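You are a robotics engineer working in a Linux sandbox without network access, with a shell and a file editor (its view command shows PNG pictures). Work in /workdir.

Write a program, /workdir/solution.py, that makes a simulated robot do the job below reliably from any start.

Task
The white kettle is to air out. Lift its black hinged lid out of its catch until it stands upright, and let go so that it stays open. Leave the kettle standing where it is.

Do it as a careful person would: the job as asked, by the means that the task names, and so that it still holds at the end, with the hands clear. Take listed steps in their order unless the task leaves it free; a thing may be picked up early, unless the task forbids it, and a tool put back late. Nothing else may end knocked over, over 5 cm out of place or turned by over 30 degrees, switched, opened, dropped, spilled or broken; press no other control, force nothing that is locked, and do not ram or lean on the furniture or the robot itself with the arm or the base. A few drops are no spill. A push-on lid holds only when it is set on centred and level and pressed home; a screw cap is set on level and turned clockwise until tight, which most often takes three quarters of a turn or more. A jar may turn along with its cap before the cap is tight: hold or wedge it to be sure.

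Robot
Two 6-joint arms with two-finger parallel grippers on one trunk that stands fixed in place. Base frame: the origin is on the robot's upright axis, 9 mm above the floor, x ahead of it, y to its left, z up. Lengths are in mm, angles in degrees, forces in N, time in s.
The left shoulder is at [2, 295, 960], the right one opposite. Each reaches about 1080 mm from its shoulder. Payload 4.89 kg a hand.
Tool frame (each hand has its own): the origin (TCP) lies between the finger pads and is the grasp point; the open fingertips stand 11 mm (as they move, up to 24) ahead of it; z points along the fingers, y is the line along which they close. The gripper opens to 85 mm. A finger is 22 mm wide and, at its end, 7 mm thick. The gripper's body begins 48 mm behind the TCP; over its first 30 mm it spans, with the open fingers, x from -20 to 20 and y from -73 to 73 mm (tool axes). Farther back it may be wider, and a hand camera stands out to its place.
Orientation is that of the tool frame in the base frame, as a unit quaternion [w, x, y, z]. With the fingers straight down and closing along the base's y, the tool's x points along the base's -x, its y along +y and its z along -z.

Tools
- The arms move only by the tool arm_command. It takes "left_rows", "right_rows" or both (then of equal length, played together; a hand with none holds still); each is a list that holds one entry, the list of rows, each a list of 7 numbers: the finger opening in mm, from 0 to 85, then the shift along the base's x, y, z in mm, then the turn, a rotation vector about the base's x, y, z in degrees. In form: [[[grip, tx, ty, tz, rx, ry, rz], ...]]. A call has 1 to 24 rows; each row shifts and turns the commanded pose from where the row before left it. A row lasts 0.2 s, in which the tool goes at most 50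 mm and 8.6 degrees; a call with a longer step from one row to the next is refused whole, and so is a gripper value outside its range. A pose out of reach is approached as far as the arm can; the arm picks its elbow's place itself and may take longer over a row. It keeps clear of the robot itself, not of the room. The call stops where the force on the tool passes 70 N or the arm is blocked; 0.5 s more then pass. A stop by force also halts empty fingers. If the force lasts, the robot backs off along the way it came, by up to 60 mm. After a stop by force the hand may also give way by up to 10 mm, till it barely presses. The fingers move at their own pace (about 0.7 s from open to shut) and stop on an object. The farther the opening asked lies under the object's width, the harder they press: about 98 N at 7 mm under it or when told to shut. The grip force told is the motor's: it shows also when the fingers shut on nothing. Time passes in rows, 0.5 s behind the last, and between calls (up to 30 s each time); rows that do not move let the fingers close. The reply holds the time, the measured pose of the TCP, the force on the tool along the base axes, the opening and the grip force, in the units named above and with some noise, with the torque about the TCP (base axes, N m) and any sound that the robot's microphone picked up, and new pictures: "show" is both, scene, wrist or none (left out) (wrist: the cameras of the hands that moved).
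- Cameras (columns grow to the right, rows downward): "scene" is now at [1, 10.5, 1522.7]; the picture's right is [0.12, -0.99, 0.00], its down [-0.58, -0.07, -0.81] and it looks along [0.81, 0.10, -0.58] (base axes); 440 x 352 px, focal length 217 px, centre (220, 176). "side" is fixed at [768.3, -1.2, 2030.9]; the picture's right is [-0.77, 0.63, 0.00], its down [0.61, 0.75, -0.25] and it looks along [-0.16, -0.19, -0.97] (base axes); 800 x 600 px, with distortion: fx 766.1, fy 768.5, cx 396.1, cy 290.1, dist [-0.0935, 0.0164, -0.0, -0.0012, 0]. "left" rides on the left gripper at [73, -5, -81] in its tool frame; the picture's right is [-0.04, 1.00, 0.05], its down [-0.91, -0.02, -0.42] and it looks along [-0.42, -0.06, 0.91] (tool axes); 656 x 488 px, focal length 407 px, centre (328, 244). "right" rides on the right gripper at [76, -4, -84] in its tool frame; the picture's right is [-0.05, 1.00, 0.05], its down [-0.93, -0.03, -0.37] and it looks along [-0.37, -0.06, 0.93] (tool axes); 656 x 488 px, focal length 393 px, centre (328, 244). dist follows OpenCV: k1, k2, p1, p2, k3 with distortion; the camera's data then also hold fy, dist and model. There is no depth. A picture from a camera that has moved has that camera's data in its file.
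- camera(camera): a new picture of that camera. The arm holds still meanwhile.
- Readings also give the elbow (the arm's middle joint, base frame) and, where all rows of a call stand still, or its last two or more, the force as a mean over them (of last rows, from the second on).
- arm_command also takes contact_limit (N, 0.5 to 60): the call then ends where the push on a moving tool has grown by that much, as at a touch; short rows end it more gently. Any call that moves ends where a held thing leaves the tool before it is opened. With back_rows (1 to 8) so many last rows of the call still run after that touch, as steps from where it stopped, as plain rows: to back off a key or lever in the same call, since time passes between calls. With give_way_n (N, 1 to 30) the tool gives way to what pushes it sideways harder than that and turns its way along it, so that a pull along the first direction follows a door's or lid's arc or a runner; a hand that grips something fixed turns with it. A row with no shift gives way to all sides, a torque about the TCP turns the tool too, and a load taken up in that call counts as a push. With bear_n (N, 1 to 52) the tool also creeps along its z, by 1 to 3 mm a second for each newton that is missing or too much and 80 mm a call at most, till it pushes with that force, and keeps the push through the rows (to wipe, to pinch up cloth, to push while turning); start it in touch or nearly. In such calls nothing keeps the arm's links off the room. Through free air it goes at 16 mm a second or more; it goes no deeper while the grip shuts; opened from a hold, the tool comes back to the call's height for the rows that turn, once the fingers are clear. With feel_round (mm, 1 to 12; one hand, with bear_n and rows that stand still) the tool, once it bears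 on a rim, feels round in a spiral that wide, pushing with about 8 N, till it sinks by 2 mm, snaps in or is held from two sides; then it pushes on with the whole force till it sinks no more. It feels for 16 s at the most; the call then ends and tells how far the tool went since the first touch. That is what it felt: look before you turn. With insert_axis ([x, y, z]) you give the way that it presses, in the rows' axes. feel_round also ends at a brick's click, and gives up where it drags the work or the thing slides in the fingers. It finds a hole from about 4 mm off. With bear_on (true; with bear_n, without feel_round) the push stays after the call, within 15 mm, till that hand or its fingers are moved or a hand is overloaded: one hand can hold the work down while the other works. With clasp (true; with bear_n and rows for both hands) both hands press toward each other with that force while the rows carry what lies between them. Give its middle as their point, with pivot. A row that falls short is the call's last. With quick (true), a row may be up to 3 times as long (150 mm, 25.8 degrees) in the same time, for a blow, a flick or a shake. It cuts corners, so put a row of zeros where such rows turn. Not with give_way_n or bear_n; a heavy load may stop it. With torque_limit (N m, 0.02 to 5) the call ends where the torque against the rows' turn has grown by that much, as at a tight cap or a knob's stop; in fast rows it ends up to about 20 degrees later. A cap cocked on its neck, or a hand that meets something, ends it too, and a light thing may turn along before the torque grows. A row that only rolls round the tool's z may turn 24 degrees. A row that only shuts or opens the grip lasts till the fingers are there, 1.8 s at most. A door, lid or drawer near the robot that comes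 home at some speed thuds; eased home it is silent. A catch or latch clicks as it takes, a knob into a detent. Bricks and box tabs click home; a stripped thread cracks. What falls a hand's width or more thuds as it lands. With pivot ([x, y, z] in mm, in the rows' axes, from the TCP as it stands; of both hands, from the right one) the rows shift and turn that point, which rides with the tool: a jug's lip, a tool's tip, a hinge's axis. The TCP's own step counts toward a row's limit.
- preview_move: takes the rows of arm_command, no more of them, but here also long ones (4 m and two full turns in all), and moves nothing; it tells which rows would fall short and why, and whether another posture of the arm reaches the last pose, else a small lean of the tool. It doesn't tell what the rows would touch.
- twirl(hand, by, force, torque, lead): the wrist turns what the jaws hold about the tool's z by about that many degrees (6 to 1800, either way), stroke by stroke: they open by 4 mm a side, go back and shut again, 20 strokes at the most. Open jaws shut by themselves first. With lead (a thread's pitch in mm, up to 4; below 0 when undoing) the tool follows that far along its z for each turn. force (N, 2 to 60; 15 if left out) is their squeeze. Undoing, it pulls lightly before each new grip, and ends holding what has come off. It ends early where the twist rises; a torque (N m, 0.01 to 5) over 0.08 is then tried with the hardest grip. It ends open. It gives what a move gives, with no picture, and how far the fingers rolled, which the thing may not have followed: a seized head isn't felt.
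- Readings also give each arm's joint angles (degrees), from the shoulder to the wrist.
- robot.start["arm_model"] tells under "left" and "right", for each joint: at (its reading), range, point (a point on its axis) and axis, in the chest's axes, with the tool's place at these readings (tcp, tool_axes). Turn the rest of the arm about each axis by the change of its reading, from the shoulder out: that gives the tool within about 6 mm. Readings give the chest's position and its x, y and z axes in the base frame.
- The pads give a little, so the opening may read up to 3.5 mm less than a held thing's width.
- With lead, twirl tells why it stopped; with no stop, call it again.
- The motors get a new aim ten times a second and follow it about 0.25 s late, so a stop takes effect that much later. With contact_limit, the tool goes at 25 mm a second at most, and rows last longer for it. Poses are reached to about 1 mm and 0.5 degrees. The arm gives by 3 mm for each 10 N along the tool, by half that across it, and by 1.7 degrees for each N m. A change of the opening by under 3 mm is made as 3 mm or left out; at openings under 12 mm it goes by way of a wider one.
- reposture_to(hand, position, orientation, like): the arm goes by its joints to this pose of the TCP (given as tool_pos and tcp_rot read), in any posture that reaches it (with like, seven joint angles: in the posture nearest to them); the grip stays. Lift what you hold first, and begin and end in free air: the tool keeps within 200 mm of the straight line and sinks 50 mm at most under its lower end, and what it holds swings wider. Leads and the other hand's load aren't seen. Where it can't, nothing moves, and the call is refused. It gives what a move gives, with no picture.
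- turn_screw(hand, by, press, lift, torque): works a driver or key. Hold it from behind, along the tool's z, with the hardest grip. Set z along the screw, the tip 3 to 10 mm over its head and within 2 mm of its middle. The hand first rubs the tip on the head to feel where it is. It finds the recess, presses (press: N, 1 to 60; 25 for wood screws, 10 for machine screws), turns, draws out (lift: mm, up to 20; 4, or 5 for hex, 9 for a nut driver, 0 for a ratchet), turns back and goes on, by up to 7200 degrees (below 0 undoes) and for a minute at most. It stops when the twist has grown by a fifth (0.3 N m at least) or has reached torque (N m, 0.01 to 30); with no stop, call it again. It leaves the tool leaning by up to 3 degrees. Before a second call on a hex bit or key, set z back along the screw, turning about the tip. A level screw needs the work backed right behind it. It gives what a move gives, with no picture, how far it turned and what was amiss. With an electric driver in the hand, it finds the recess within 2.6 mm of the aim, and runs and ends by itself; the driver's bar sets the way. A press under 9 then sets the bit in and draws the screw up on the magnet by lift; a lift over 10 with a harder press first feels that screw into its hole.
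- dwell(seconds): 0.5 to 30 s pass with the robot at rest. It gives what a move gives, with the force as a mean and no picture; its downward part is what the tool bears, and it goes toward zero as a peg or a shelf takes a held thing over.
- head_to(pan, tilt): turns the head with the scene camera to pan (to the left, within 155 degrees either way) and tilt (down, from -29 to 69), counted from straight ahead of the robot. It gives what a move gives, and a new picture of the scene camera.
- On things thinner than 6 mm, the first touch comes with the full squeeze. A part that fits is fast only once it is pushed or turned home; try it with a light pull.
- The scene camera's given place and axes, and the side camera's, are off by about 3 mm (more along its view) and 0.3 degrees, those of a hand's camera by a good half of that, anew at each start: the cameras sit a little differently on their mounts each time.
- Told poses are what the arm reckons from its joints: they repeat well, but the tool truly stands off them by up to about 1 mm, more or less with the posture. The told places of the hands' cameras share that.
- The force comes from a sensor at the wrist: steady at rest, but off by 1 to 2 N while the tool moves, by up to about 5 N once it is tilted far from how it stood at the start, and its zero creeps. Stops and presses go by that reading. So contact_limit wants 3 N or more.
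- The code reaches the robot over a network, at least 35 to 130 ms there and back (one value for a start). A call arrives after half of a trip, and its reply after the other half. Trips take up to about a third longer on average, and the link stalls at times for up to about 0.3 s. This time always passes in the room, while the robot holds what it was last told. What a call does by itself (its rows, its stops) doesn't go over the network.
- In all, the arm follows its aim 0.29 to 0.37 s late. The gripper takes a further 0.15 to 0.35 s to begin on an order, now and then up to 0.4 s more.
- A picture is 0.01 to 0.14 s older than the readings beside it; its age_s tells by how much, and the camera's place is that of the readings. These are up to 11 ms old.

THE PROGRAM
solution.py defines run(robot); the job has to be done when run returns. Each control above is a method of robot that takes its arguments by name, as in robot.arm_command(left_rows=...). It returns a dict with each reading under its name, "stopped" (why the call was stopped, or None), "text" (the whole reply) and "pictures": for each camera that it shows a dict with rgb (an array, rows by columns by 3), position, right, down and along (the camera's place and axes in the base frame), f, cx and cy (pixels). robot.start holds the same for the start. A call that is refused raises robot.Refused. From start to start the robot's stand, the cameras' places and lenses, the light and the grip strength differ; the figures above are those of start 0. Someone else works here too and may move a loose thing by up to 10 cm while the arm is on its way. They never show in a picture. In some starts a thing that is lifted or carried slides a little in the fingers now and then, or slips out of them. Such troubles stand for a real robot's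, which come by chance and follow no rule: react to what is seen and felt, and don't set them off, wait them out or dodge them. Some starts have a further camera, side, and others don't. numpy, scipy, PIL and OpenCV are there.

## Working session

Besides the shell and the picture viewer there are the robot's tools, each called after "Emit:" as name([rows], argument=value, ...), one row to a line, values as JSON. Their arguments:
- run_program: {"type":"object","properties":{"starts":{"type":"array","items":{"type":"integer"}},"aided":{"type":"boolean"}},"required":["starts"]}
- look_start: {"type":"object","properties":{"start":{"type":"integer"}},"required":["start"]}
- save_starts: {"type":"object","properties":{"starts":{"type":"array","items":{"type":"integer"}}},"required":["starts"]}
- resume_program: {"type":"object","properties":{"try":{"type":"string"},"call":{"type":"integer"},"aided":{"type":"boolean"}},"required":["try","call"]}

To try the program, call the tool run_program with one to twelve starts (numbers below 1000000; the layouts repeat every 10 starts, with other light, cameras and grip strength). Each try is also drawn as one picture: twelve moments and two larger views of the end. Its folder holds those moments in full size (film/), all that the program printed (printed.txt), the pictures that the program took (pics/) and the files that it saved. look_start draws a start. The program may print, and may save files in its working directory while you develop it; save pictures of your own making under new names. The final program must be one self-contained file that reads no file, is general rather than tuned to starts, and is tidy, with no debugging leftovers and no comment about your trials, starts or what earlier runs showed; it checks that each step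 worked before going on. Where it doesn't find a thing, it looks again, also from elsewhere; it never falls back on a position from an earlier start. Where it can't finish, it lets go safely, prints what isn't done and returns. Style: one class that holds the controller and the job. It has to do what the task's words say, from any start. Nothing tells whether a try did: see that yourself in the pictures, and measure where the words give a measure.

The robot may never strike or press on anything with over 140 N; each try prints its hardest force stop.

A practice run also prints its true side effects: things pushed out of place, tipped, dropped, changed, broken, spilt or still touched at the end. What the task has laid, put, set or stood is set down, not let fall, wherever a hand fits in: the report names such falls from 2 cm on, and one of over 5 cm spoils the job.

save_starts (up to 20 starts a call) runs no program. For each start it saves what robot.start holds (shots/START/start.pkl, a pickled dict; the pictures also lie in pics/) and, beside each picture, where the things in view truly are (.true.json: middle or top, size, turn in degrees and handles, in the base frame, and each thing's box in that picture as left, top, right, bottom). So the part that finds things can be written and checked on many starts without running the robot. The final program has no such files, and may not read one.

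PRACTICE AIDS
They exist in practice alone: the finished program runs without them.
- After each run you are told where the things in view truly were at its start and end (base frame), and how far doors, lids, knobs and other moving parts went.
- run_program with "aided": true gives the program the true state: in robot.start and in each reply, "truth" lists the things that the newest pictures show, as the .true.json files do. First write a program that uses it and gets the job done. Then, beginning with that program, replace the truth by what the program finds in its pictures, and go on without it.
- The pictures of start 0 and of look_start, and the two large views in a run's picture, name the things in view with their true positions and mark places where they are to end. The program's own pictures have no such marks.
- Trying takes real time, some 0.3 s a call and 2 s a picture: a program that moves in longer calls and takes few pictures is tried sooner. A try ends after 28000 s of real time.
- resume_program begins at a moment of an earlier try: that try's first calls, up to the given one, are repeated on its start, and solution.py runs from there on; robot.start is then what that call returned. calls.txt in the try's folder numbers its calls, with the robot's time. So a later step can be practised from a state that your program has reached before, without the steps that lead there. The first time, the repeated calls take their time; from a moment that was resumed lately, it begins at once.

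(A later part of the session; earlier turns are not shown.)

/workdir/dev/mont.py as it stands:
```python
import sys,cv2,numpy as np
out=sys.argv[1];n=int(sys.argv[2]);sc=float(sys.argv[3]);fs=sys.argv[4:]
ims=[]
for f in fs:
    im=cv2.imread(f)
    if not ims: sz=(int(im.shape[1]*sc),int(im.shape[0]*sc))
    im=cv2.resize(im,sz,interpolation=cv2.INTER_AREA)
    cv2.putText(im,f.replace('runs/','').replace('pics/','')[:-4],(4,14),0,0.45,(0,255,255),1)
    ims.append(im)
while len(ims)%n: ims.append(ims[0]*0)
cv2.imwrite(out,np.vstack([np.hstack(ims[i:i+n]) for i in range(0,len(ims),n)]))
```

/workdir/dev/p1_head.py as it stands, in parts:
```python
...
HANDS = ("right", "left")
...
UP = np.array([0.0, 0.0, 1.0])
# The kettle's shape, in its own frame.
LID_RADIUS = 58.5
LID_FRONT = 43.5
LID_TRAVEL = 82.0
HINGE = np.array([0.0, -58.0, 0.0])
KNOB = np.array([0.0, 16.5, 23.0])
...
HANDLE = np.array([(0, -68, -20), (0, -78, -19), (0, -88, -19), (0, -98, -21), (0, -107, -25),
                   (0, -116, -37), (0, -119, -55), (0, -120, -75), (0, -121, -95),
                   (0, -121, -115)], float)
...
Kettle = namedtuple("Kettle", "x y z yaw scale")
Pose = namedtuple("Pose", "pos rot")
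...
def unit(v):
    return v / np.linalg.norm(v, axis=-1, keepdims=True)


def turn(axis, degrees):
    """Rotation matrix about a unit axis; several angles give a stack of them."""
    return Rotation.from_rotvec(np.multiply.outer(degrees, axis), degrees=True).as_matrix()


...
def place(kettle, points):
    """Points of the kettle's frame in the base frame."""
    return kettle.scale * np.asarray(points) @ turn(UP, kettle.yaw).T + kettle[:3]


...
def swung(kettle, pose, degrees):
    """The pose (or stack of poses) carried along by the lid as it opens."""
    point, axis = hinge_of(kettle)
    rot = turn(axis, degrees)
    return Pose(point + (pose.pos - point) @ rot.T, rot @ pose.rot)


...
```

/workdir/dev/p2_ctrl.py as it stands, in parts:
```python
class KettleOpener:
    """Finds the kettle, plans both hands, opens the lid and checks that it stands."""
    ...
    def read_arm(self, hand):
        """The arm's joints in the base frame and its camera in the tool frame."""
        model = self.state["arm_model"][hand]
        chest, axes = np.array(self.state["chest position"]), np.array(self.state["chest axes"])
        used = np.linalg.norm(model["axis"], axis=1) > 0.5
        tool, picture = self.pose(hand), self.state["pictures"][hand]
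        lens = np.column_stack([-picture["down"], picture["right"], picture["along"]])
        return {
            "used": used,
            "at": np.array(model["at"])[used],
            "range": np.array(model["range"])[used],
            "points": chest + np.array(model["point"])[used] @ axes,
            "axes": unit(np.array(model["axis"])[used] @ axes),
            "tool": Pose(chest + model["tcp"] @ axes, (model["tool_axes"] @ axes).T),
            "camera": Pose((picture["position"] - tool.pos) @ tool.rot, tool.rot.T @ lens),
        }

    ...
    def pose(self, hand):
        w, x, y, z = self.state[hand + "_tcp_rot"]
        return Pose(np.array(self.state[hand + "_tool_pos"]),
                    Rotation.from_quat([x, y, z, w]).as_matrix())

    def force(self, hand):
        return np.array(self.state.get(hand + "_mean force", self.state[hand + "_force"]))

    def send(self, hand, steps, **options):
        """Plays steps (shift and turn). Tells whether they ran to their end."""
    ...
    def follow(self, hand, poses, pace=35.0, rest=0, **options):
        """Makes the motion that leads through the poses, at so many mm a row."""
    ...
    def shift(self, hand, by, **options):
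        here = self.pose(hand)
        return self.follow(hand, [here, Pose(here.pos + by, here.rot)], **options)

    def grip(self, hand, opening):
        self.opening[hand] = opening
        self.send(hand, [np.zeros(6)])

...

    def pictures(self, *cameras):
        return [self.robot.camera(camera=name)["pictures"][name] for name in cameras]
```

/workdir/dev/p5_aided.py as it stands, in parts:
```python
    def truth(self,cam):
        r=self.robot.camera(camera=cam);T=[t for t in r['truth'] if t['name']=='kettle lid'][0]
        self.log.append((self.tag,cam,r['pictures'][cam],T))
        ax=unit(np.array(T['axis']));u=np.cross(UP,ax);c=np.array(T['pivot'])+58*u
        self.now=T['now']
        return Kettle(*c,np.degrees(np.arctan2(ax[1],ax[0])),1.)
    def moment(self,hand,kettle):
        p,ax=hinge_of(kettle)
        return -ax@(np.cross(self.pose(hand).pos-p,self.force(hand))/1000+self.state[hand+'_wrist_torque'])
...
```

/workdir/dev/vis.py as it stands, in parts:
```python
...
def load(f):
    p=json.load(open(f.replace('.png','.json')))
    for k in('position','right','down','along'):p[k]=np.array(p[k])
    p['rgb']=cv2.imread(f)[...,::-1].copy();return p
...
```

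Emit:
run_program(starts=[10,1,12,13,4,5,17,19], aided=true)

```text
start 10: the program ran to its end; ended at 75 s after 44 calls; force stops 0; side effects: none; picture: runs/007_start10/film.png
truly, at the start (base frame, mm): kettle lid middle [893.0, -104.0, 1105.0], turned to -0.0 degrees (shut 0.0, open 82.0)
truly, at the end (base frame, mm): kettle lid middle [858.0, -139.0, 1163.0], turned to 81.7 degrees (shut 0.0, open 82.0); kettle middle [873.0, -123.0, 1004.0], turned -134.0 degrees; kettle switch middle [787.0, -73.0, 928.0], turned to 0.0 degrees (shut 0.0, open 14.0); mug middle [1144.0, -98.0, 1454.0], turned -83.0 degrees; sponge middle [923.0, -325.0, 923.0]; mug middle [1141.0, -265.0, 1454.0], turned -89.0 degrees
truly, parts that move: kettle lid turns from 0 (shut) to 82 (open) degrees: -0 at the start, -0 to 82 on the way, 81.7 at the end; kettle switch turns from 0 (shut) to 14 (open) degrees: -0 at the start, -0 to -0 on the way, 0 at the end; dishwasher program dial turns from 0 (shut) to 240 (open) degrees: 0 at the start, 0 to 0 on the way, 0 at the end
right 15 30 True left -20 10 False
touch [0.7 0.1 0.3] 3 [0.3 0.3 0.2] [ 5.  -2.2 21.6]
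at knob True [ 0.3 -0.9 -0.5] [0.1 0.6 0.1] 23.2 46.6 [-1.2 -0.2  0.5] [ 4.8 -2.  21.7]
2:-0.2/1/1 4:0.1/2/0 6:-0.0/1/1 8:0.1/2/0 12:0.1/1/1 45:0.4/2/0 74:0.3/5/0 80:0.3/3/0 81.5:0.4/4/0 83:0.8/5/1 84.5:2.0/10/3 now 82.0 [-0.3  0.3  0.   0.4  0. ]
released 81.7 end 81.7 [-0.3  0.3  0.   0.4  0. ]

start 1: the program ran to its end; ended at 80 s after 47 calls; force stops 0; side effects: none; picture: runs/007_start1/film.png
truly, at the start (base frame, mm): kettle lid middle [913.0, 4.0, 1107.0], turned to -0.0 degrees (shut 0.0, open 82.0)
truly, at the end (base frame, mm): kettle lid middle [921.0, -48.0, 1165.0], turned to 81.9 degrees (shut 0.0, open 82.0); kettle middle [917.0, -26.0, 1007.0], turned -82.0 degrees; kettle switch middle [825.0, -64.0, 931.0], turned to 0.0 degrees (shut 0.0, open 14.0); mug middle [1176.0, -59.0, 1457.0], turned -111.0 degrees
truly, parts that move: kettle lid turns from 0 (shut) to 82 (open) degrees: -0 at the start, -0 to 82 on the way, 81.9 at the end; kettle switch turns from 0 (shut) to 14 (open) degrees: -0 at the start, -0 to -0 on the way, 0 at the end; dishwasher program dial turns from 0 (shut) to 240 (open) degrees: 0 at the start, 0 to 0 on the way, 0 at the end
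right -12 30 True left -62 10 False
touch [-0.3 -0.2  0.8] 2 [-0.5 -0.1  0.6] [ 3.1 -0.7 21.3]
at knob True [ 0.4 -0.4 -0.3] [-0.9 -1.1  0.3] 23.7 39.3 [-1.2 -0.7  0.8] [ 3.3 -0.8 21.4]
2:0.4/4/2 4:0.6/7/5 6:0.8/11/7 8:1.1/16/9 12:1.4/20/13 45:-0.1/4/0 74:-0.1/5/1 80:-0.1/5/1 81.5:-0.1/5/2 83:-0.1/5/2 84.5:-0.2/4/2 86:-0.1/5/2 87.5:0.1/4/2 89:0.4/7/3 90.5:0.7/12/4 now 82.0 [ 0.4 -4.1  0.   0.6  0. ]
released 82.0 end 81.9 [ 1.4 -3.1  0.   0.6  0. ]

start 12: the program ran to its end; ended at 74 s after 43 calls; force stops 0; side effects: none; picture: runs/007_start12/film.png
truly, at the start (base frame, mm): kettle lid middle [840.0, -112.0, 1109.0], turned to -0.0 degrees (shut 0.0, open 82.0)
truly, at the end (base frame, mm): kettle lid middle [836.0, -162.0, 1167.0], turned to 81.9 degrees (shut 0.0, open 82.0); kettle middle [837.0, -140.0, 1008.0], turned -95.0 degrees; kettle switch middle [739.0, -156.0, 932.0], turned to 0.0 degrees (shut 0.0, open 14.0); mug middle [1114.0, -123.0, 1458.0], turned -46.0 degrees; sponge middle [882.0, -326.0, 927.0]
truly, parts that move: kettle lid turns from 0 (shut) to 82 (open) degrees: -0 at the start, -0 to 82 on the way, 81.9 at the end; kettle switch turns from 0 (shut) to 14 (open) degrees: -0 at the start, -0 to -0 on the way, 0 at the end; dishwasher program dial turns from 0 (shut) to 240 (open) degrees: 0 at the start, 0 to 0 on the way, 0 at the end; kitchen scale tare button slides from 0 (shut) to 2 (open) mm: -0 at the start, -0 to -0 on the way, -0 at the end
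right -5 30 True left -60 10 False
touch [0.3 0.3 1. ] 2 [0.1 0.5 0.9] [ 5.8 -1.5 19.3]
at knob True [0.4 0.1 0.6] [-0.5  0.2 -0.1] 23.2 47.8 [ 0.1  0.2 -0.1] [ 5.3 -1.3 19.4]
2:1.2/5/2 4:0.0/2/1 6:0.1/2/1 8:0.0/2/1 12:0.1/4/1 45:0.2/4/1 74:0.3/4/1 80:0.3/5/1 81.5:0.2/6/1 83:0.4/6/1 84.5:1.8/7/2 now 82.0 [0. 0. 0. 0. 0.]
released 81.9 end 81.9 [0. 0. 0. 0. 0.]

start 13: the program ran to its end; ended at 62 s after 38 calls; force stops 0; side effects: kettle was pushed out of place; picture: runs/007_start13/film.png
truly, at the start (base frame, mm): kettle lid middle [942.0, -44.0, 1106.0], turned to -0.0 degrees (shut 0.0, open 82.0)
truly, at the end (base frame, mm): kettle lid middle [940.0, -128.0, 1106.0], turned to -0.0 degrees (shut 0.0, open 82.0); kettle middle [920.0, -147.0, 1005.0], turned -135.0 degrees; kettle switch middle [835.0, -96.0, 930.0], turned to 0.0 degrees (shut 0.0, open 14.0); mug middle [1143.0, -188.0, 1456.0], turned -149.0 degrees; mug middle [1184.0, -27.0, 1456.0], turned -60.0 degrees
truly, parts that move: kettle lid turns from 0 (shut) to 82 (open) degrees: -0 at the start, -0 to 0.1 on the way, -0 at the end; kettle switch turns from 0 (shut) to 14 (open) degrees: -0 at the start, -0 to -0 on the way, 0 at the end; dishwasher program dial turns from 0 (shut) to 240 (open) degrees: 0 at the start, 0 to 0 on the way, 0 at the end
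right 16 30 True left -24 10 False
touch [0.2 0.3 0.9] 2 [-0.2  0.4  0.8] [ 7.7 -1.1 19.2]
at knob True [ 0.3 -0.6  0.6] [ 0.2  0.  -0.4] 22.8 75.0 [0.6 0.2 0.1] [ 3.8 -0.9 18.4]
2:1.1/5/3 4:1.3/9/5 6:1.3/12/7 8:1.2/14/9 12:1.5/20/13 45:-0.0/1/14 stopped in row 7 (right hand): the held thing left the tool; the commanded pose is now the measured one now -0.0 [ -2.8 -84.2   0.   -9.3   0. ]
released -0.0 end -0.0 [ -2.8 -84.2   0.   -9.3   0. ]

start 4: the program ran to its end; ended at 78 s after 43 calls; force stops 0; side effects: none; picture: runs/007_start4/film.png
truly, at the start (base frame, mm): kettle lid middle [912.0, 84.0, 1117.0], turned to -0.0 degrees (shut 0.0, open 82.0)
truly, at the end (base frame, mm): kettle lid middle [896.0, 37.0, 1174.0], turned to 81.8 degrees (shut 0.0, open 82.0); kettle middle [902.0, 57.0, 1016.0], turned -108.0 degrees; kettle switch middle [803.0, 65.0, 940.0], turned to 0.0 degrees (shut 0.0, open 14.0); mug middle [1144.0, 81.0, 1466.0], turned -69.0 degrees
truly, parts that move: kettle lid turns from 0 (shut) to 82 (open) degrees: -0 at the start, -0 to 82 on the way, 81.8 at the end; kettle switch turns from 0 (shut) to 14 (open) degrees: -0 at the start, -0 to -0 on the way, 0 at the end; dishwasher program dial turns from 0 (shut) to 240 (open) degrees: 0 at the start, 0 to 0 on the way, 0 at the end
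right 14 20 True left -21 10 False
touch [0.3 0.2 0.8] 2 [-0.   0.2  0.6] [ 5.7 -0.2 19.8]
at knob True [ 1.2  0.7 -0.2] [-0.  -0.4  0.7] 23.2 88.8 [-1.  -3.8 -0. ] [ 5.5 -0.1 19.6]
2:1.0/4/2 4:-0.1/7/1 6:-0.0/6/1 8:0.0/7/1 12:0.0/6/1 45:-0.1/6/1 74:-0.2/5/1 80:-0.1/4/1 81.5:-0.1/4/1 83:-0.0/4/1 84.5:0.8/3/1 now 82.0 [-0.5  0.2  0.   0.5  0. ]
released 81.8 end 81.8 [-0.5  0.2  0.   0.5  0. ]

start 5: the program ran to its end; ended at 71 s after 42 calls; force stops 0; side effects: none; picture: runs/007_start5/film.png
truly, at the start (base frame, mm): kettle lid middle [898.0, 42.0, 1115.0], turned to -0.0 degrees (shut 0.0, open 82.0)
truly, at the end (base frame, mm): kettle lid middle [874.0, -1.0, 1173.0], turned to 81.9 degrees (shut 0.0, open 82.0); kettle middle [884.0, 18.0, 1014.0], turned -119.0 degrees; kettle switch middle [788.0, 44.0, 938.0], turned to 0.0 degrees (shut 0.0, open 14.0); sponge middle [935.0, -201.0, 933.0]
truly, parts that move: kettle lid turns from 0 (shut) to 82 (open) degrees: -0 at the start, -0 to 82 on the way, 81.9 at the end; kettle switch turns from 0 (shut) to 14 (open) degrees: -0 at the start, -0 to -0 on the way, 0 at the end; dishwasher program dial turns from 0 (shut) to 240 (open) degrees: 0 at the start, 0 to 0 on the way, 0 at the end
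right 14 30 True left -26 10 False
touch [ 0.2  0.3 -0.4] 2 [-0.1  0.3 -0.5] [ 6.4 -1.  21.4]
at knob True [ 0.3 -0.4 -0.5] [-0.7 -0.1  0. ] 23.1 40.1 [ 0.6  0.7 -0.1] [ 5.9 -1.1 21.5]
2:0.5/4/4 4:0.0/4/1 6:-0.1/3/1 8:-0.1/4/1 12:0.0/4/1 45:0.0/4/1 74:-0.1/3/1 80:-0.1/3/1 81.5:-0.1/3/1 83:0.8/9/2 now 82.0 [0. 0. 0. 0. 0.]
released 81.9 end 81.9 [0. 0. 0. 0. 0.]

start 17: the program ran to its end; ended at 76 s after 43 calls; force stops 0; side effects: none; picture: runs/007_start17/film.png
truly, at the start (base frame, mm): kettle lid middle [872.0, 112.0, 1115.0], turned to -0.0 degrees (shut 0.0, open 82.0)
truly, at the end (base frame, mm): kettle lid middle [841.0, 74.0, 1172.0], turned to 82.0 degrees (shut 0.0, open 82.0); kettle middle [854.0, 91.0, 1014.0], turned -128.0 degrees; kettle switch middle [764.0, 132.0, 938.0], turned to 0.0 degrees (shut 0.0, open 14.0); mug middle [1107.0, 78.0, 1464.0], turned -121.0 degrees
truly, parts that move: kettle lid turns from 0 (shut) to 82 (open) degrees: -0 at the start, -0 to 82 on the way, 82 at the end; kettle switch turns from 0 (shut) to 14 (open) degrees: -0 at the start, -0 to -0 on the way, 0 at the end; dishwasher power button slides from 0 (shut) to 2 (open) mm: -0 at the start, -0 to -0 on the way, -0 at the end; dishwasher program dial turns from 0 (shut) to 240 (open) degrees: 0 at the start, 0 to 0 on the way, 0 at the end; dishwasher start button slides from 0 (shut) to 2 (open) mm: -0 at the start, -0 to -0 on the way, -0 at the end
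right 24 20 True left -11 10 False
touch [-0.9 -0.   0.3] 2 [-1.2  0.1  0.1] [ 6.3  0.1 20.3]
at knob True [ 0.2  0.1 -0.3] [-0.6  0.5  0. ] 23.2 65.8 [-2.2 -2.2  0.3] [ 5.9  0.1 20.4]
2:0.2/4/1 4:0.2/2/1 6:0.1/2/0 8:0.1/1/1 12:0.1/2/1 45:0.0/3/1 74:0.0/2/1 80:-0.0/1/1 81.5:-0.0/1/1 83:-0.0/2/1 84.5:1.2/9/2 now 82.0 [ 0.6 -0.7  0.   0.4  0. ]
released 82.0 end 82.0 [ 0.6 -0.7  0.   0.4  0. ]

start 19: the program ran to its end; ended at 74 s after 43 calls; force stops 0; side effects: none; picture: runs/007_start19/film.png
truly, at the start (base frame, mm): kettle lid middle [904.0, 82.0, 1107.0], turned to -0.0 degrees (shut 0.0, open 82.0)
truly, at the end (base frame, mm): kettle lid middle [899.0, 32.0, 1165.0], turned to 81.9 degrees (shut 0.0, open 82.0); kettle middle [901.0, 54.0, 1006.0], turned -95.0 degrees; kettle switch middle [802.0, 39.0, 930.0], turned to 0.0 degrees (shut 0.0, open 14.0); mug middle [1155.0, -8.0, 1456.0], turned -113.0 degrees; sponge middle [962.0, -150.0, 925.0]; mug middle [1147.0, 173.0, 1456.0], turned -132.0 degrees
truly, parts that move: kettle lid turns from 0 (shut) to 82 (open) degrees: -0 at the start, -0 to 82 on the way, 81.9 at the end; kettle switch turns from 0 (shut) to 14 (open) degrees: -0 at the start, -0 to -0 on the way, 0 at the end; dishwasher program dial turns from 0 (shut) to 240 (open) degrees: 0 at the start, 0 to 0 on the way, 0 at the end
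right 1 30 True left -44 10 False
touch [-0.2  0.1  1.3] 2 [-0.5  0.2  1.2] [ 5.3 -0.6 19.7]
at knob True [-0.   0.3 -0.4] [-0.   0.2  0.3] 22.8 80.4 [1.  0.3 0. ] [ 5.6 -0.6 22.1]
2:-0.1/2/1 4:0.1/2/1 6:0.2/2/1 8:0.1/1/1 12:0.1/2/1 45:0.3/4/1 74:0.4/3/1 80:0.3/4/1 81.5:0.4/4/1 83:0.9/6/2 84.5:2.0/10/3 now 82.0 [0. 0. 0. 0. 0.]
released 81.9 end 81.9 [0. 0. 0. 0. 0.]
```

```bash
cd /workdir && sed -n 14,28p runs/007_start13/calls.txt | cut -c1-100; sed -n 18,26p runs/007_start1/calls.txt | cut -c1-100; python3 dev/mont.py dev/m.png 4 0.7 $(ls runs/007_start13/pics/*right.png | sed -n '4,5p') $(ls runs/007_start1/pics/*right.png | sed -n '5,6p')
```

```text
14 28.2 s arm_command
15 30.0 s arm_command
16 31.6 s arm_command
17 31.7 s camera
18 33.7 s arm_command
19 36.3 s arm_command
20 38.8 s arm_command
21 38.8 s camera
22 40.8 s arm_command
23 42.1 s arm_command
24 43.3 s arm_command
25 44.5 s arm_command
26 45.8 s arm_command
27 47.2 s arm_command
28 49.1 s arm_command
18 33.7 s arm_command
19 36.4 s arm_command
20 39.0 s arm_command
21 39.0 s camera
22 41.2 s arm_command
23 42.6 s arm_command
24 43.9 s arm_command
25 45.2 s arm_command
26 46.6 s arm_command
```

View /workdir/dev/m.png

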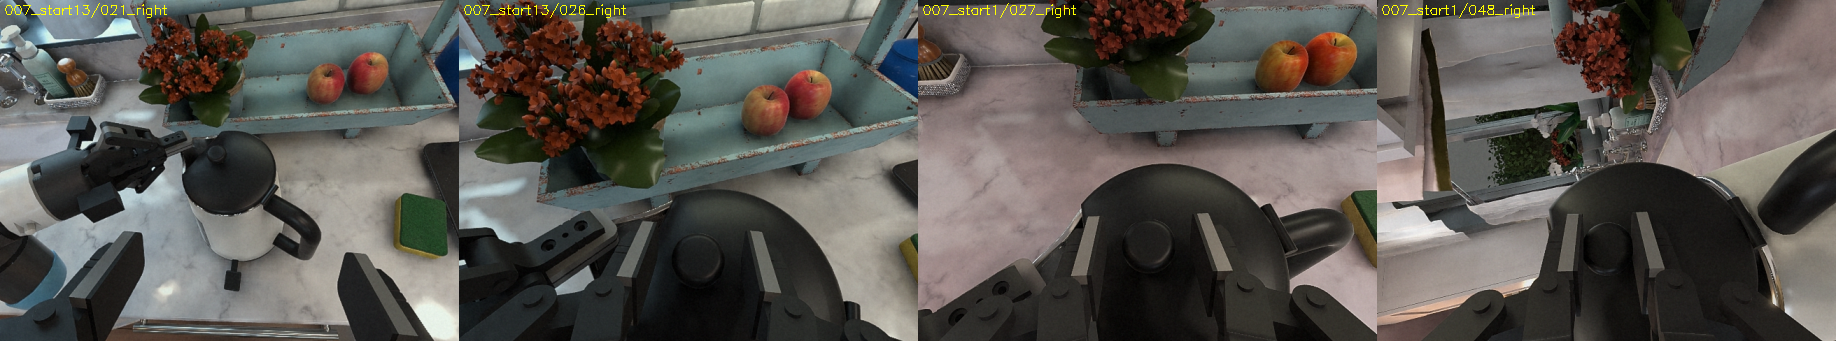

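```bash
cd /workdir && cat > dev/p6_res.py <<'EOF'
def run(robot):
    np.set_printoptions(precision=1,suppress=True,linewidth=200)
    s=KettleOpener.__new__(KettleOpener);s.robot=robot;s.state=robot.start;s.log=[];s.tag='';s.opening={'left':0,'right':40}
    h,o='right','left'
    s.send(h,[np.zeros(6)]*3)
    k=s.truth(h);K=turn(UP,k.yaw);g=s.pose(h);f0=s.force(h);m0=s.moment(h,k);t00=np.array(s.state[h+'_wrist_torque']);l0=s.pose(o)
    s.grip(h,GRIP);t0=0
    for th in np.arange(0,25,2.):
        ok=s.follow(h,[Pose(swung(k,g,t).pos,swung(k,g,min(t,ROT)).rot) for t in (t0,th)],rest=2);t0=th
        p=s.pose(h);k2=s.truth(h)
        print(th,'pos',(p.pos-g.pos)@K,'rot',Rotation.from_matrix(p.rot@g.rot.T).as_rotvec(degrees=True)@K,'F',(s.force(h)-f0)@K,'T',((s.state[h+'_wrist_torque']-t00)@K*10),'M%.2f'%(s.moment(h,k)-m0),s.state[h+'_grip_width'],s.state[h+'_gripper_force'],'L',s.force(o)@K,s.now,(np.array(k2)-k)[:3]@K,[l for l in s.state['text'].split('\n') if not l.startswith(('left','right','chest','head','clock','truth','pic'))])
        if not ok or s.now>3:break
EOF
(cat dev/p1_head.py dev/p2_ctrl.py dev/p4_plan.py dev/p5_aided.py dev/p6_res.py; echo "GRIP=15;ROT=99") > solution.py
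```

```text
(no output)
```

Emit:
resume_program(try="007_start13", call=20, aided=true)

```text
start 13: the program ran to its end; ended at 59 s after 29 calls; force stops 0; side effects: kettle was pushed out of place; picture: runs/008_start13/film.png
truly, at the start (base frame, mm): kettle lid middle [942.0, -44.0, 1106.0], turned to -0.0 degrees (shut 0.0, open 82.0)
truly, at the end (base frame, mm): kettle lid middle [935.0, -59.0, 1121.0], turned to 0.1 degrees (shut 0.0, open 82.0); kettle middle [913.0, -100.0, 1027.0], turned -126.0 degrees; kettle switch middle [817.0, -78.0, 951.0], turned to 0.0 degrees (shut 0.0, open 14.0); red kalanchoe middle [1163.0, 19.0, 1063.0], turned -89.0 degrees; wooden trug middle [1200.0, -148.0, 1042.0], turned -89.0 degrees; apple middle [1203.0, -216.0, 987.0], turned -89.0 degrees; dishwasher program dial middle [784.0, 40.0, 795.0], turned to 0.0 degrees (shut 0.0, open 240.0); sponge middle [927.0, -341.0, 924.0]; dishwasher power button middle [792.0, 110.0, 789.0], slid to -0.0 (shut 0.0, open 2.0); mug middle [1184.0, -27.0, 1456.0], turned -60.0 degrees; mug middle [1143.0, -188.0, 1456.0], turned -149.0 degrees; apple middle [1224.0, -301.0, 988.0], turned -19.0 degrees; dishwasher start button middle [796.0, -250.0, 789.0], slid to -0.0 (shut 0.0, open 2.0)
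truly, parts that move: kettle lid turns from 0 (shut) to 82 (open) degrees: -0 at the start, -0 to 0.2 on the way, 0.1 at the end; kettle switch turns from 0 (shut) to 14 (open) degrees: -0 at the start, -0 to -0 on the way, 0 at the end; dishwasher program dial turns from 0 (shut) to 240 (open) degrees: 0 at the start, 0 to 0 on the way, 0 at the end; dishwasher power button slides from 0 (shut) to 2 (open) mm: -0 at the start, -0 to -0 on the way, -0 at the end; dishwasher start button slides from 0 (shut) to 2 (open) mm: -0 at the start, -0 to -0 on the way, -0 at the end
0.0 pos [-0.1  0.3 -0.6] rot [-0.3  0.  -0. ] F [0.4 0.9 0.3] T [1.5 2.4 2.5] M-0.14 22.8 75.4 L [ 0.4  0.9 19.5] 0.0 [-0.8 -0.6  0. ] []
2.0 pos [-0.1  0.  -0.6] rot [ 0.4 -0.2  0. ] F [ 0.2  4.1 -1.1] T [-6.9 -1.2 -0.4] M0.90 22.8 74.9 L [ 0.   0.4 19.6] 0.1 [-0.8 -0.6  0. ] []
4.0 pos [-0.2 -0.5 -0.3] rot [ 2.5 -0.1  0.3] F [ 0.9  5.6 -5.3] T [-6.2 -1.5  0.2] M1.18 22.8 75.5 L [-0.5  0.1 19.9] 0.1 [-0.8 -0.6  0. ] []
6.0 pos [-0.1 -1.1  0. ] rot [4.6 0.1 0.5] F [-0.8  5.3 -9. ] T [-4.8 -0.3  0. ] M1.29 22.8 74.8 L [-0.8 -0.1 19.9] 0.1 [-0.8 -0.6  0. ] []
8.0 pos [ 0.2 -2.4  0.5] rot [7.2 0.7 0.3] F [ -0.8   5.4 -11.9] T [-1.   1.2  0.6] M1.09 23.3 75.5 L [-1.  -1.7 20.2] 0.1 [-0.3 -0.6  0. ] []
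10.0 pos [ 0.3 -3.7  0.8] rot [9.3 1.  0.3] F [ -0.8   5.6 -16. ] T [1.2 2.8 1.3] M1.15 22.8 74.3 L [-0.5 -2.9 20.5] 0.1 [-0.6 -2.   0. ] []
12.0 pos [ 0.5 -4.7  0.8] rot [11.   1.1  0.2] F [ -1.2   5.7 -18.5] T [-0.   2.9  0.4] M1.42 22.8 73.6 L [ 0.5 -3.4 20.7] 0.1 [-0.6 -2.   0. ] []
14.0 pos [ 0.4 -5.9  1.1] rot [12.7  0.9  0.4] F [ -0.9   6.7 -20.3] T [-1.2  3.3  1.8] M1.67 22.8 73.3 L [ 0.  -5.4 20.3] 0.1 [-0.8 -3.4  0. ] []
16.0 pos [ 0.6 -7.2  1.2] rot [14.3  1.3  0.2] F [ -1.5   7.4 -24.2] T [-1.7  3.   1.5] M1.96 22.3 71.8 L [-0.4 -6.8 20.3] 0.1 [-0.2 -4.2  0. ] []
18.0 pos [ 0.5 -8.5  1.5] rot [16.4  1.3  0.3] F [ -1.    9.1 -26.2] T [-1.8  2.8  0.8] M2.13 22.3 71.4 L [ 0.2 -8.4 20.3] 0.2 [-1.  -4.8  1. ] []
20.0 pos [ 0.8 -9.7  2.3] rot [18.3  1.6  0.2] F [ -1.9  10.2 -29.3] T [-1.9  3.5  1.1] M2.35 22.1 69.6 L [  1.  -10.   20.5] 0.2 [-0.5 -5.6  2. ] []
22.0 pos [  0.7 -11.5   4.1] rot [20.9  1.6  0.6] F [ -1.2  12.3 -29.4] T [-0.7  3.4  0.8] M2.28 22.1 48.5 L [  0.5 -12.   20.2] 0.2 [-0.7 -7.   5. ] []
24.0 pos [  2.2 -17.7  13.9] rot [23.3  0.7 -0.2] F [ -1.    6.4 -26.5] T [1.  1.8 0.9] M1.60 20.9 42.1 L [ 0.5 -6.3 16. ] 0.1 [  1.9 -14.8  25. ] []
```

```bash
cd /workdir && cat > dev/p6_res.py <<'EOF'
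def run(robot):
    np.set_printoptions(precision=1,suppress=True,linewidth=200)
    s=KettleOpener.__new__(KettleOpener);s.robot=robot;s.state=robot.start;s.log=[];s.tag='';s.opening={'left':0,'right':40}
    h,o='right','left'
    s.send(h,[np.zeros(6)]*3)
    k=s.truth(h);K=turn(UP,k.yaw);g=s.pose(h);f0=s.force(h);m0=s.moment(h,k);t00=np.array(s.state[h+'_wrist_torque']);l0=s.pose(o)
    s.grip(h,GRIP);t0=0
    def lead(t):
        p=swung(k,g,t).pos;w=swung(k,g,min(t,2+t/3));return Pose(np.r_[(w.pos[:2]*2+p[:2])/3,p[2]],w.rot)
    def rep(th):
        p=s.pose(h);k2=s.truth(h)
        print(th,'pos',(p.pos-g.pos)@K,'rot',(Rotation.from_matrix(p.rot@g.rot.T).as_rotvec(degrees=True)@K)[0].round(1),'F',(s.force(h)-f0)@K,'M%.2f'%(s.moment(h,k)-m0),s.state[h+'_grip_width'],s.state[h+'_gripper_force'],'L',s.force(o)@K,s.now,(np.array(k2)-k)[:3]@K,*[l for l in s.state['text'].split('\n') if not l.startswith(('left','right','chest','head','clock','truth','pic'))])
    def press(P):
        s.shift(o,(s.force(o)-P*UP)*[.15,.15,.55],pace=4,rest=2)
    for th in np.arange(3,37,3.):
        press(np.clip(20-(s.force(h)-f0)[2]*1.1,25,56))
        ok=s.follow(h,[lead(t0),lead(th)],rest=2);t0=th
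        rep(th)
        if not ok or s.now>3:break
    if s.now>3:
        s.follow(h,[lead(th),swung(k,g,th)],rest=2);rep(th);press(22);rep(th)
        for th in(50,72,78,81):
            s.follow(h,[swung(k,g,t) for t in np.linspace(t0,th,2+int(th-t0)//4)],rest=2);t0=th;rep(th)
EOF
(cat dev/p1_head.py dev/p2_ctrl.py dev/p4_plan.py dev/p5_aided.py dev/p6_res.py; echo "GRIP=0") > solution.py
```

```text
(no output)
```

Emit:
resume_program(try="007_start13", call=20, aided=true)

```text
start 13: the program ran to its end; ended at 70 s after 36 calls; force stops 0; side effects: kettle lid is still touched; kettle is still touched; picture: runs/009_start13/film.png
truly, at the start (base frame, mm): kettle lid middle [942.0, -44.0, 1106.0], turned to -0.0 degrees (shut 0.0, open 82.0)
truly, at the end (base frame, mm): kettle lid middle [912.0, -84.0, 1164.0], turned to 81.3 degrees (shut 0.0, open 82.0); kettle middle [924.0, -67.0, 1006.0], turned -126.0 degrees; red kalanchoe middle [1163.0, 19.0, 1063.0], turned -89.0 degrees; kettle switch middle [832.0, -30.0, 930.0], turned to 0.0 degrees (shut 0.0, open 14.0); wooden trug middle [1200.0, -148.0, 1042.0], turned -89.0 degrees; sponge middle [927.0, -341.0, 924.0]; apple middle [1203.0, -216.0, 987.0], turned -89.0 degrees; dishwasher program dial middle [784.0, 40.0, 795.0], turned to 0.0 degrees (shut 0.0, open 240.0); mug middle [1143.0, -188.0, 1456.0], turned -149.0 degrees; mug middle [1184.0, -27.0, 1456.0], turned -60.0 degrees; apple middle [1224.0, -301.0, 988.0], turned -19.0 degrees
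truly, parts that move: kettle lid turns from 0 (shut) to 82 (open) degrees: -0 at the start, -0 to 81.3 on the way, 81.3 at the end; kettle switch turns from 0 (shut) to 14 (open) degrees: 0 at the start, 0 to 0 on the way, 0 at the end; dishwasher program dial turns from 0 (shut) to 240 (open) degrees: 0 at the start, 0 to 0 on the way, 0 at the end
3.0 pos [ 0.3 -0.  -0.6] rot 1.6 F [ 1.8  6.7 -3. ] M1.09 22.8 78.2 L [ 1.7  1.3 25.2] 0.1 [-0.8 -0.6  0. ]
6.0 pos [ 0.3 -0.3 -0.4] rot 2.3 F [ -0.3   7.8 -10.1] M1.56 22.8 79.0 L [-0.5 -0.2 25.1] 0.1 [-0.8 -0.6  0. ]
9.0 pos [ 0.3 -0.6 -0.3] rot 3.3 F [ -0.9   6.2 -15. ] M1.80 22.8 78.6 L [ 1.   0.7 30.7] 0.1 [-0.8 -0.6  0. ]
12.0 pos [ 0.1 -1.7 -0.1] rot 4.3 F [ -1.2   6.4 -19.8] M2.05 22.8 78.0 L [ 2.1  0.  36.8] 0.1 [-0.8 -0.6  0. ]
15.0 pos [ 0.1 -2.6  0.2] rot 5.5 F [ -1.5   7.  -24.9] M2.31 22.8 78.5 L [ 1.5 -0.4 42.2] 0.1 [-1. -2.  0.]
18.0 pos [ 0.1 -3.1  0.4] rot 6.0 F [ -2.8   8.5 -29.4] M2.62 22.8 78.6 L [ 2.8 -1.5 48. ] 0.2 [-1. -2.  0.]
21.0 pos [  0.1 -11.1  20.7] rot 8.7 F [-1.5 -4.7 -8. ] M0.16 23.3 78.5 L [ 4.3  3.  51.2] 15.0 [-0.2 -1.4  1. ]
21.0 pos [  0.2 -19.8  26. ] rot 19.7 F [ 1.2 -5.9  3.4] M0.01 22.8 78.8 L [ 5.1  0.7 51.8] 21.8 [-0.5 -2.8  0. ]
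21.0 pos [ -0.2 -19.6  26.1] rot 20.0 F [-0.2 -5.   4.5] M0.01 22.8 78.6 L [-6.3 -2.2 19.6] 22.0 [-1. -2.  0.]
50 pos [ -0.4 -54.   44. ] rot 48.7 F [ 0.4 -7.6  4.2] M-0.01 22.8 78.5 L [-5.7 -1.4 19.4] 50.2 [-0.6 -2.   0. ]
72 pos [ -1.  -84.2  45.4] rot 70.9 F [-0.8 -9.3  4. ] M-0.00 22.8 79.3 L [-5.1 -0.8 19.6] 72.2 [-1.2 -1.2  1. ]
78 pos [ -0.4 -92.2  44. ] rot 77.2 F [-1.4 -9.2  3.3] M0.02 22.8 78.8 L [-4.6 -0.1 19.7] 78.6 [-0.3 -0.6  1. ]
81 pos [ -0.6 -96.4  42.6] rot 80.1 F [-1.1 -8.8  3.5] M0.01 22.8 78.5 L [-4.9 -0.7 19.7] 81.3 [-1.2 -1.2  1. ]
```

Emit:
resume_program(try="007_start1", call=20, aided=true)

```text
start 1: the program ran to its end; ended at 68 s after 30 calls; force stops 0; side effects: kettle lid is still touched; kettle is still touched; picture: runs/010_start1/film.png
truly, at the start (base frame, mm): kettle lid middle [913.0, 4.0, 1107.0], turned to -0.0 degrees (shut 0.0, open 82.0)
truly, at the end (base frame, mm): kettle lid middle [920.0, -43.0, 1165.0], turned to 79.0 degrees (shut 0.0, open 82.0); kettle middle [917.0, -24.0, 1007.0], turned -83.0 degrees; kettle switch middle [824.0, -61.0, 931.0], turned to 0.0 degrees (shut 0.0, open 14.0); dishwasher program dial middle [824.0, 41.0, 796.0], turned to 0.0 degrees (shut 0.0, open 240.0); dishwasher power button middle [835.0, 111.0, 790.0], slid to -0.0 (shut 0.0, open 2.0); sponge middle [974.0, -297.0, 925.0]; red kalanchoe middle [1201.0, 2.0, 1064.0], turned -92.0 degrees; mug middle [1176.0, -59.0, 1457.0], turned -111.0 degrees; wooden trug middle [1230.0, -167.0, 1043.0], turned -92.0 degrees; mug middle [1205.0, -236.0, 1457.0], turned -141.0 degrees; dishwasher start button middle [821.0, -249.0, 790.0], slid to -0.0 (shut 0.0, open 2.0)
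truly, parts that move: kettle lid turns from 0 (shut) to 82 (open) degrees: -0 at the start, -0 to 79 on the way, 79 at the end; kettle switch turns from 0 (shut) to 14 (open) degrees: -0 at the start, -0 to -0 on the way, 0 at the end; dishwasher power button slides from 0 (shut) to 2 (open) mm: -0 at the start, -0 to -0 on the way, -0 at the end; dishwasher program dial turns from 0 (shut) to 240 (open) degrees: 0 at the start, 0 to 0 on the way, 0 at the end; dishwasher start button slides from 0 (shut) to 2 (open) mm: -0 at the start, -0 to -0 on the way, -0 at the end
3.0 pos [-0.6 -0.5  0.6] rot 2.4 F [-1.   2.1 -6.7] M0.93 23.2 44.8 L [ 2.7 -0.8 25.2] 0.1 [0. 0. 0.]
6.0 pos [-0.5 -0.7  0.9] rot 3.6 F [ -1.6   3.9 -12.8] M1.27 23.2 44.8 L [ 2.9 -0.9 27.5] 0.1 [0. 0. 0.]
9.0 pos [-0.4 -1.1  1.1] rot 4.9 F [ -1.8   6.5 -17.8] M1.74 23.2 45.2 L [ 1.4 -1.  35.3] 0.1 [0. 0. 0.]
12.0 pos [-0.3 -2.2  1.7] rot 5.9 F [ -2.5   6.6 -23.8] M1.94 23.7 44.8 L [ 2.6 -3.  39.3] 0.2 [ 0.9 -1.1  0. ]
15.0 pos [-0.6 -8.8 19.4] rot 6.9 F [-0.2 -1.6 -4.4] M0.43 23.7 44.7 L [ 3.9 -2.1 46.4] 13.2 [ 0.9 -1.1  0. ]
15.0 pos [ -0.4 -13.1  22. ] rot 14.6 F [ 3.9 -2.1  2. ] M0.27 23.7 45.1 L [ 4.4 -3.1 46.1] 16.0 [ 0.9 -1.1  0. ]
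15.0 pos [ -0.4 -12.9  21.8] rot 14.6 F [ 2.6 -2.1  2. ] M0.23 23.2 44.7 L [-4.4  0.9 19.6] 15.9 [ 0.9 -1.1  0. ]
50 pos [ -0.7 -53.   47.5] rot 49.9 F [3.3 0.6 1.4] M0.22 23.2 44.7 L [-4.3  0.8 19.6] 48.4 [ 0.9 -1.1  0. ]
72 pos [ -0.7 -84.5  50.8] rot 72.0 F [2.8 1.1 2.1] M0.13 23.2 44.7 L [-4.2  0.9 19.5] 70.1 [ 0.9 -1.1  0. ]
78 pos [ -0.7 -93.1  49.7] rot 77.9 F [1.9 1.3 1.6] M0.04 23.2 44.8 L [-4.   0.8 19.5] 75.9 [ 0.9 -1.1  0. ]
81 pos [ -0.6 -97.7  48.8] rot 81.1 F [2.5 1.8 3.3] M0.08 23.2 44.8 L [-3.7  0.5 19.5] 79.0 [ 0.9 -1.1  0. ]
```

```bash
cd /workdir && python3 - <<'EOF'
p='dev/p2_ctrl.py';s=open(p).read()
s=s[:s.index("    def pictures(self")]
open(p,'w').write(s)
p='dev/p1_head.py';s=open(p).read()
s=s.replace("LID_RADIUS = 58.5\n","LID_RADIUS = 58.5\nLID_ROUNDING = 3.5\nHANDLE_RADIUS = 11.5\n")
open(p,'w').write(s)
EOF
cat > dev/p3_see.py <<'EOF'
    # ---- Seeing ----

    def take(self, camera):
        """A new picture, with its brightness as "grey"."""
        picture = self.robot.camera(camera=camera)["pictures"][camera]
        grey = np.asarray(picture["rgb"], np.float32).mean(2)
        return {**picture, "grey": cv2.GaussianBlur(grey, (0, 0), 0.7)}

    @staticmethod
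    def project(picture, points):
        rays = points - picture["position"]
        depth = np.maximum(rays @ picture["along"], 1.0)[..., None]
        across = np.stack([rays @ picture["right"], rays @ picture["down"]], -1)
        return picture["f"] * across / depth + [picture["cx"], picture["cy"]]

    @staticmethod
    def brightness(picture, pixels):
        """Brightness at these pixels; NaN outside the picture."""
        return map_coordinates(picture["grey"], [pixels[..., 1], pixels[..., 0]],
                               order=1, cval=np.nan)

    def shade(self, picture, points):
        """Log brightness where these points appear, so that differences ignore the lighting."""
        return np.log(10 + self.brightness(picture, self.project(picture, points)))

    def dark_tops(self, pictures, count=6):
        """The places within reach that look most like a black disc on a white body."""
        spots = np.mgrid[550:1150:12.0, -480:481:12.0, 980:1230:12.0].reshape(3, -1).T
        ring = turn(UP, np.arange(0, 360, 36))[..., 0]
        scores = np.full(len(spots), np.inf)
        for picture in pictures:
            lid = self.shade(picture, spots[:, None] + np.vstack([46 * ring, 20 * ring[::2]]))
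            around = self.shade(picture, spots[:, None] + 74 * ring)
            facing = unit((picture["position"] - spots) * [1, 1, 0])
            wall = [spots + 64 * facing @ turn(UP, angle).T - drop * UP
                    for angle in (-45, 0, 45) for drop in (25, 55)]
            body = self.shade(picture, np.stack(wall, 1))
            score = (body.mean(1) + around.mean(1)) / 2 - lid.mean(1) - body.std(1) - lid.std(1)
            kept = score > 0.1
            spots, scores = spots[kept], np.minimum(scores, score)[kept]
        found = []
        while len(spots) and len(found) < count:
            found.append(spots[np.argmax(scores)])
            kept = np.linalg.norm(spots - found[-1], axis=1) > 35
            spots, scores = spots[kept], scores[kept]
        return found

    @staticmethod
    def outline(kettle, eye, lid_angle=0.0):
        """The black parts' outline as seen from the eye: points, outward directions, and
        which of them are the lid's (the others are the handle's)."""
        eye = (eye - kettle[:3]) @ turn(UP, kettle.yaw) / kettle.scale
        spokes = turn(UP, np.arange(-69, 250, 6))[..., 0]
        rim = (LID_RADIUS - LID_ROUNDING) * spokes
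        front = rim[:, 1] > LID_FRONT - LID_ROUNDING
        rim[front, 1], spokes[front] = LID_FRONT - LID_ROUNDING, (0, 1, 0)
        shown = ~front | (lid_angle > 0)  # shut, the front edge lies over the dark spout
        lift = turn([1, 0, 0], lid_angle)
        rim, spokes = HINGE + (rim[shown] - HINGE) @ lift.T, spokes[shown] @ lift.T
        off_lid = unit(np.cross(np.cross(lift[:, 2], spokes), eye - rim))
        off_lid *= np.sign(np.sum(off_lid * spokes, 1, keepdims=True))
        tube = np.vstack([np.linspace(a, b, 2, endpoint=False) for a, b in zip(HANDLE, HANDLE[1:])])
        off_tube = unit(np.cross(np.gradient(tube, axis=0), eye - tube))
        outward = np.vstack([off_lid, off_tube, -off_tube])
        on_lid = np.arange(len(outward)) < len(rim)
        radii = np.where(on_lid, LID_ROUNDING, HANDLE_RADIUS)
        points = np.vstack([rim, tube, tube]) + radii[:, None] * outward
        beside = points + 3 * outward
        sight = beside + np.multiply.outer(np.arange(0, 250, 5), unit(eye - beside))
        in_body = np.linalg.norm(sight[..., :2], axis=2) < 63 - sight[..., 2] / 10
        seen = on_lid | ~np.any(in_body & (sight[..., 2] < 6), 0)
        return place(kettle, points[seen]), outward[seen] @ turn(UP, kettle.yaw).T, on_lid[seen]

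    def edges(self, picture, points, outward, reach):
        """Looks across an outline, so many mm either way, for the step from dark to light.

        Gives the steps' pixels, the outline's normals in the picture, how many mm outside the
        outline the steps lie, and their contrast."""
        pixels = self.project(picture, points)
        normals = self.project(picture, points + outward) - pixels
        offsets = np.arange(-reach - 2, reach + 2.1, 0.25)
        line = self.brightness(picture, pixels[:, None] + offsets[:, None] * normals[:, None])
        rise = np.nan_to_num(line[:, 12:-4] - line[:, 4:-12])
        contrast = np.nan_to_num(np.log((10 + line[:, 16:]) / (10 + line[:, :-16])))
        offsets = offsets[8:-8]
        best = np.argmax(rise * np.clip(contrast, 0, 0.5) / (1 + (offsets / reach) ** 2), 1)
        return (pixels + offsets[best, None] * normals, unit(normals), offsets[best],
                contrast[np.arange(len(best)), best])

    def matches(self, picture, kettle, lid_angle=0.0, reach=5.0):
        """How well each point of the lid's outline, and of the handle's, lies on an edge."""
        points, outward, on_lid = self.outline(kettle, picture["position"], lid_angle)
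        _, _, offsets, contrast = self.edges(picture, points, outward, reach)
        match = np.clip(contrast / 0.35, 0, 1) * np.exp(-(2 * offsets / reach) ** 2)
        return match[on_lid], match[~on_lid]

    def agreement(self, pictures, kettle, reach=5.0):
        """The shares of the lid's outline and of the handle's that the pictures bear out."""
        parts = zip(*(self.matches(picture, kettle, reach=reach) for picture in pictures))
        return [np.sum(match) / max(len(match), 20) for match in map(np.concatenate, parts)]

    def refine(self, pictures, kettle, reaches=(14, 10, 7, 5, 4, 3, 3), level_known=False):
        """Moves the kettle's model until its outline lies on the pictures' edges."""
        nudges = np.diag([1, 1, 1, 1, 0.01])
        for reach in reaches:
            slopes = [np.diag([0.3, 0.3, 100, 0.3, 100] if level_known else [0.3] * 5),
                      [[0, 0, 0, 0, 3]]]
            misses = [np.zeros(5), [300 * (1 - kettle.scale)]]
            for picture in pictures:
                points, outward, _ = self.outline(kettle, picture["position"])
                found, normals, offsets, contrast = self.edges(picture, points, outward, reach)
                trust = np.clip(contrast / 0.5, 0, 1) * np.clip(1 - (offsets / reach) ** 2, 0, 1)
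                normals = normals * trust[:, None]
                pixels = self.project(picture, points)
                own = (points - kettle[:3]) @ turn(UP, kettle.yaw) / kettle.scale
                moved = [self.project(picture, place(Kettle(*nudged), own))
                         for nudged in kettle + nudges]
                slopes.append(np.sum((moved - pixels) * normals, 2).T)
                misses.append(np.sum((found - pixels) * normals, 1))
            step = np.linalg.lstsq(np.vstack(slopes), np.concatenate(misses), rcond=None)[0]
            kettle = Kettle(*(kettle + step @ nudges))
        return kettle

    def detect(self, pictures):
        """The kettle that these pictures show, or None."""
        best, best_score = None, 0.45
        for spot in self.dark_tops(pictures):
            turned = [Kettle(*spot, yaw, 1.0) for yaw in range(-180, 180, 8)]
            turned.sort(key=lambda guess: -self.agreement(pictures, guess, reach=16)[1])
            for guess in turned[:3]:
                kettle = self.refine(pictures, guess)
                lid, handle = self.agreement(pictures, kettle)
                if np.sqrt(lid * handle) > best_score and abs(kettle.scale - 1) < 0.12:
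                    best, best_score = kettle, np.sqrt(lid * handle)
            if best_score > 0.65:
                break
        return best

EOF
cat > dev/ev.py <<'EOF'
import sys,pickle,glob,time;sys.path[:0]=['.','dev']
exec(''.join(open(f'dev/{n}.py').read() for n in('p1_head','p2_ctrl','p3_see')))
np.set_printoptions(precision=2,suppress=True,linewidth=200)
o=KettleOpener.__new__(KettleOpener)
def prep(p): return {**p,'grey':cv2.GaussianBlur(np.asarray(p['rgb'],np.float32).mean(2),(0,0),.7)}
def tk(T):
    ax=unit(np.array(T['axis']));u=np.cross(UP,ax);c=np.array(T['pivot'])+58*u
    if T['now']<1:c=(c+T['centre'])/2
    return Kettle(*c,np.degrees(np.arctan2(ax[1],ax[0])),1.)
DATA={}
for f in sorted(glob.glob('runs/*/log.pkl')):
    DATA[f.split('/')[1]]={(t,c):(prep(p),T) for t,c,p,T in pickle.load(open(f,'rb'))}
def draw(p,k,ang=0,half=130,sz=460):
    pts,out,_=o.outline(k,p['position'],ang);px=o.project(p,pts);fd,_,off,con=o.edges(p,pts,out,4)
    c=px.mean(0);half=np.abs(px-c).max()*1.15;s=sz/2/half
    im=cv2.warpAffine(p['rgb'],np.array([[s,0,sz/2-s*c[0]],[0,s,sz/2-s*c[1]]]),(sz,sz),flags=cv2.INTER_CUBIC)
    for a,b,cc in zip(px,fd,con):
        cv2.circle(im,tuple(((a-c)*s+sz/2).round().astype(int)),1,(0,255,0),-1)
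        if cc>.25:cv2.circle(im,tuple(((b-c)*s+sz/2).round().astype(int)),1,(255,0,0),-1)
    return im
def sheet(ims,n=4):
    while len(ims)%n:ims.append(ims[0]*0)
    cv2.imwrite('dev/m.png',np.vstack([np.hstack(ims[i:i+n]) for i in range(0,len(ims),n)])[...,::-1])
if __name__=='__main__':
  ims=[]
  for n,D in DATA.items():
    print(n,end=' ')
    for tag in('survey','near'):
        P=[D[tag,c][0] for c in HANDS];t=tk(D[tag,'right'][1]);t0=time.time()
        sp=o.dark_tops(P);k=o.detect(P)
        print(tag,[int(np.linalg.norm(s-t[:3])) for s in sp[:2]],None if k is None else (np.array(k)-t),k and np.array(o.agreement(P,k)),'%.1fs'%(time.time()-t0),end=' | ')
    print()
    ims+=[draw(p,k or t) for p in P]
  sheet(ims[:8])
EOF
python3 dev/ev.py
```

```text
006_start0 survey [18, 249] [ 5.13  1.48 -1.37  0.71  0.01] [0.83 0.92] 0.8s | near [8, 263] [ 3.75  0.91 -0.29  0.45  0.01] [0.81 0.85] 0.5s | 
006_start3 survey [218, 17] [-3.    4.61  5.31  0.79  0.  ] [0.71 0.93] 0.7s | near [8, 192] [-0.29  4.93  3.86  0.37  0.  ] [0.9  0.77] 0.6s | 
006_start6 survey [] None None 0.4s | near [9, 220] [0.65 3.96 1.58 0.23 0.01] [0.73 0.7 ] 0.5s | 
006_start8 survey [12, 50] [-1.65  2.74  2.    0.96  0.01] [0.74 0.8 ] 0.5s | near [17, 25] [-1.91  4.88  2.77  0.53  0.01] [0.86 0.74] 0.6s | 
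007_start1 survey [11, 72] [-1.65  1.52  1.32  0.78  0.  ] [0.79 0.85] 0.6s | near [14, 59] [-2.34  3.5   3.23  0.35  0.01] [0.86 0.87] 0.5s | 
007_start10 survey [34, 266] [ 4.21  2.56 -4.42  0.88  0.  ] [0.78 0.53] 0.8s | near [18, 263] [ 4.38  2.25 -4.49  0.63  0.02] [0.81 0.73] 0.6s | 
007_start12 survey [5, 31] [2.87 3.1  0.32 0.86 0.01] [0.67 0.82] 0.6s | near [10, 290] [3.09 2.77 0.51 0.25 0.01] [0.84 0.8 ] 0.6s | 
007_start13 survey [28, 150] [-2.28 -0.03  3.43  0.51  0.  ] [0.73 0.91] 0.7s | near [] None None 0.4s | 
007_start17 survey [250, 12] [-0.47  0.35 -0.8   1.45  0.01] [0.65 0.88] 0.7s | near [265, 235] None None 0.7s | 
007_start19 survey [404, 403] None None 0.8s | near [9, 43] [0.   2.78 0.11 0.57 0.01] [0.87 0.78] 0.5s | 
007_start4 survey [] None None 0.4s | near [13, 33] [ 3.34  1.04 -1.79  0.78  0.02] [0.71 0.7 ] 0.5s | 
007_start5 survey [13, 392] [ 2.44  5.94 -3.28  1.76  0.  ] [0.69 0.83] 0.6s | near [26, 278] [ 3.47  3.86 -4.84  0.7   0.02] [0.86 0.71] 0.5s | 
```

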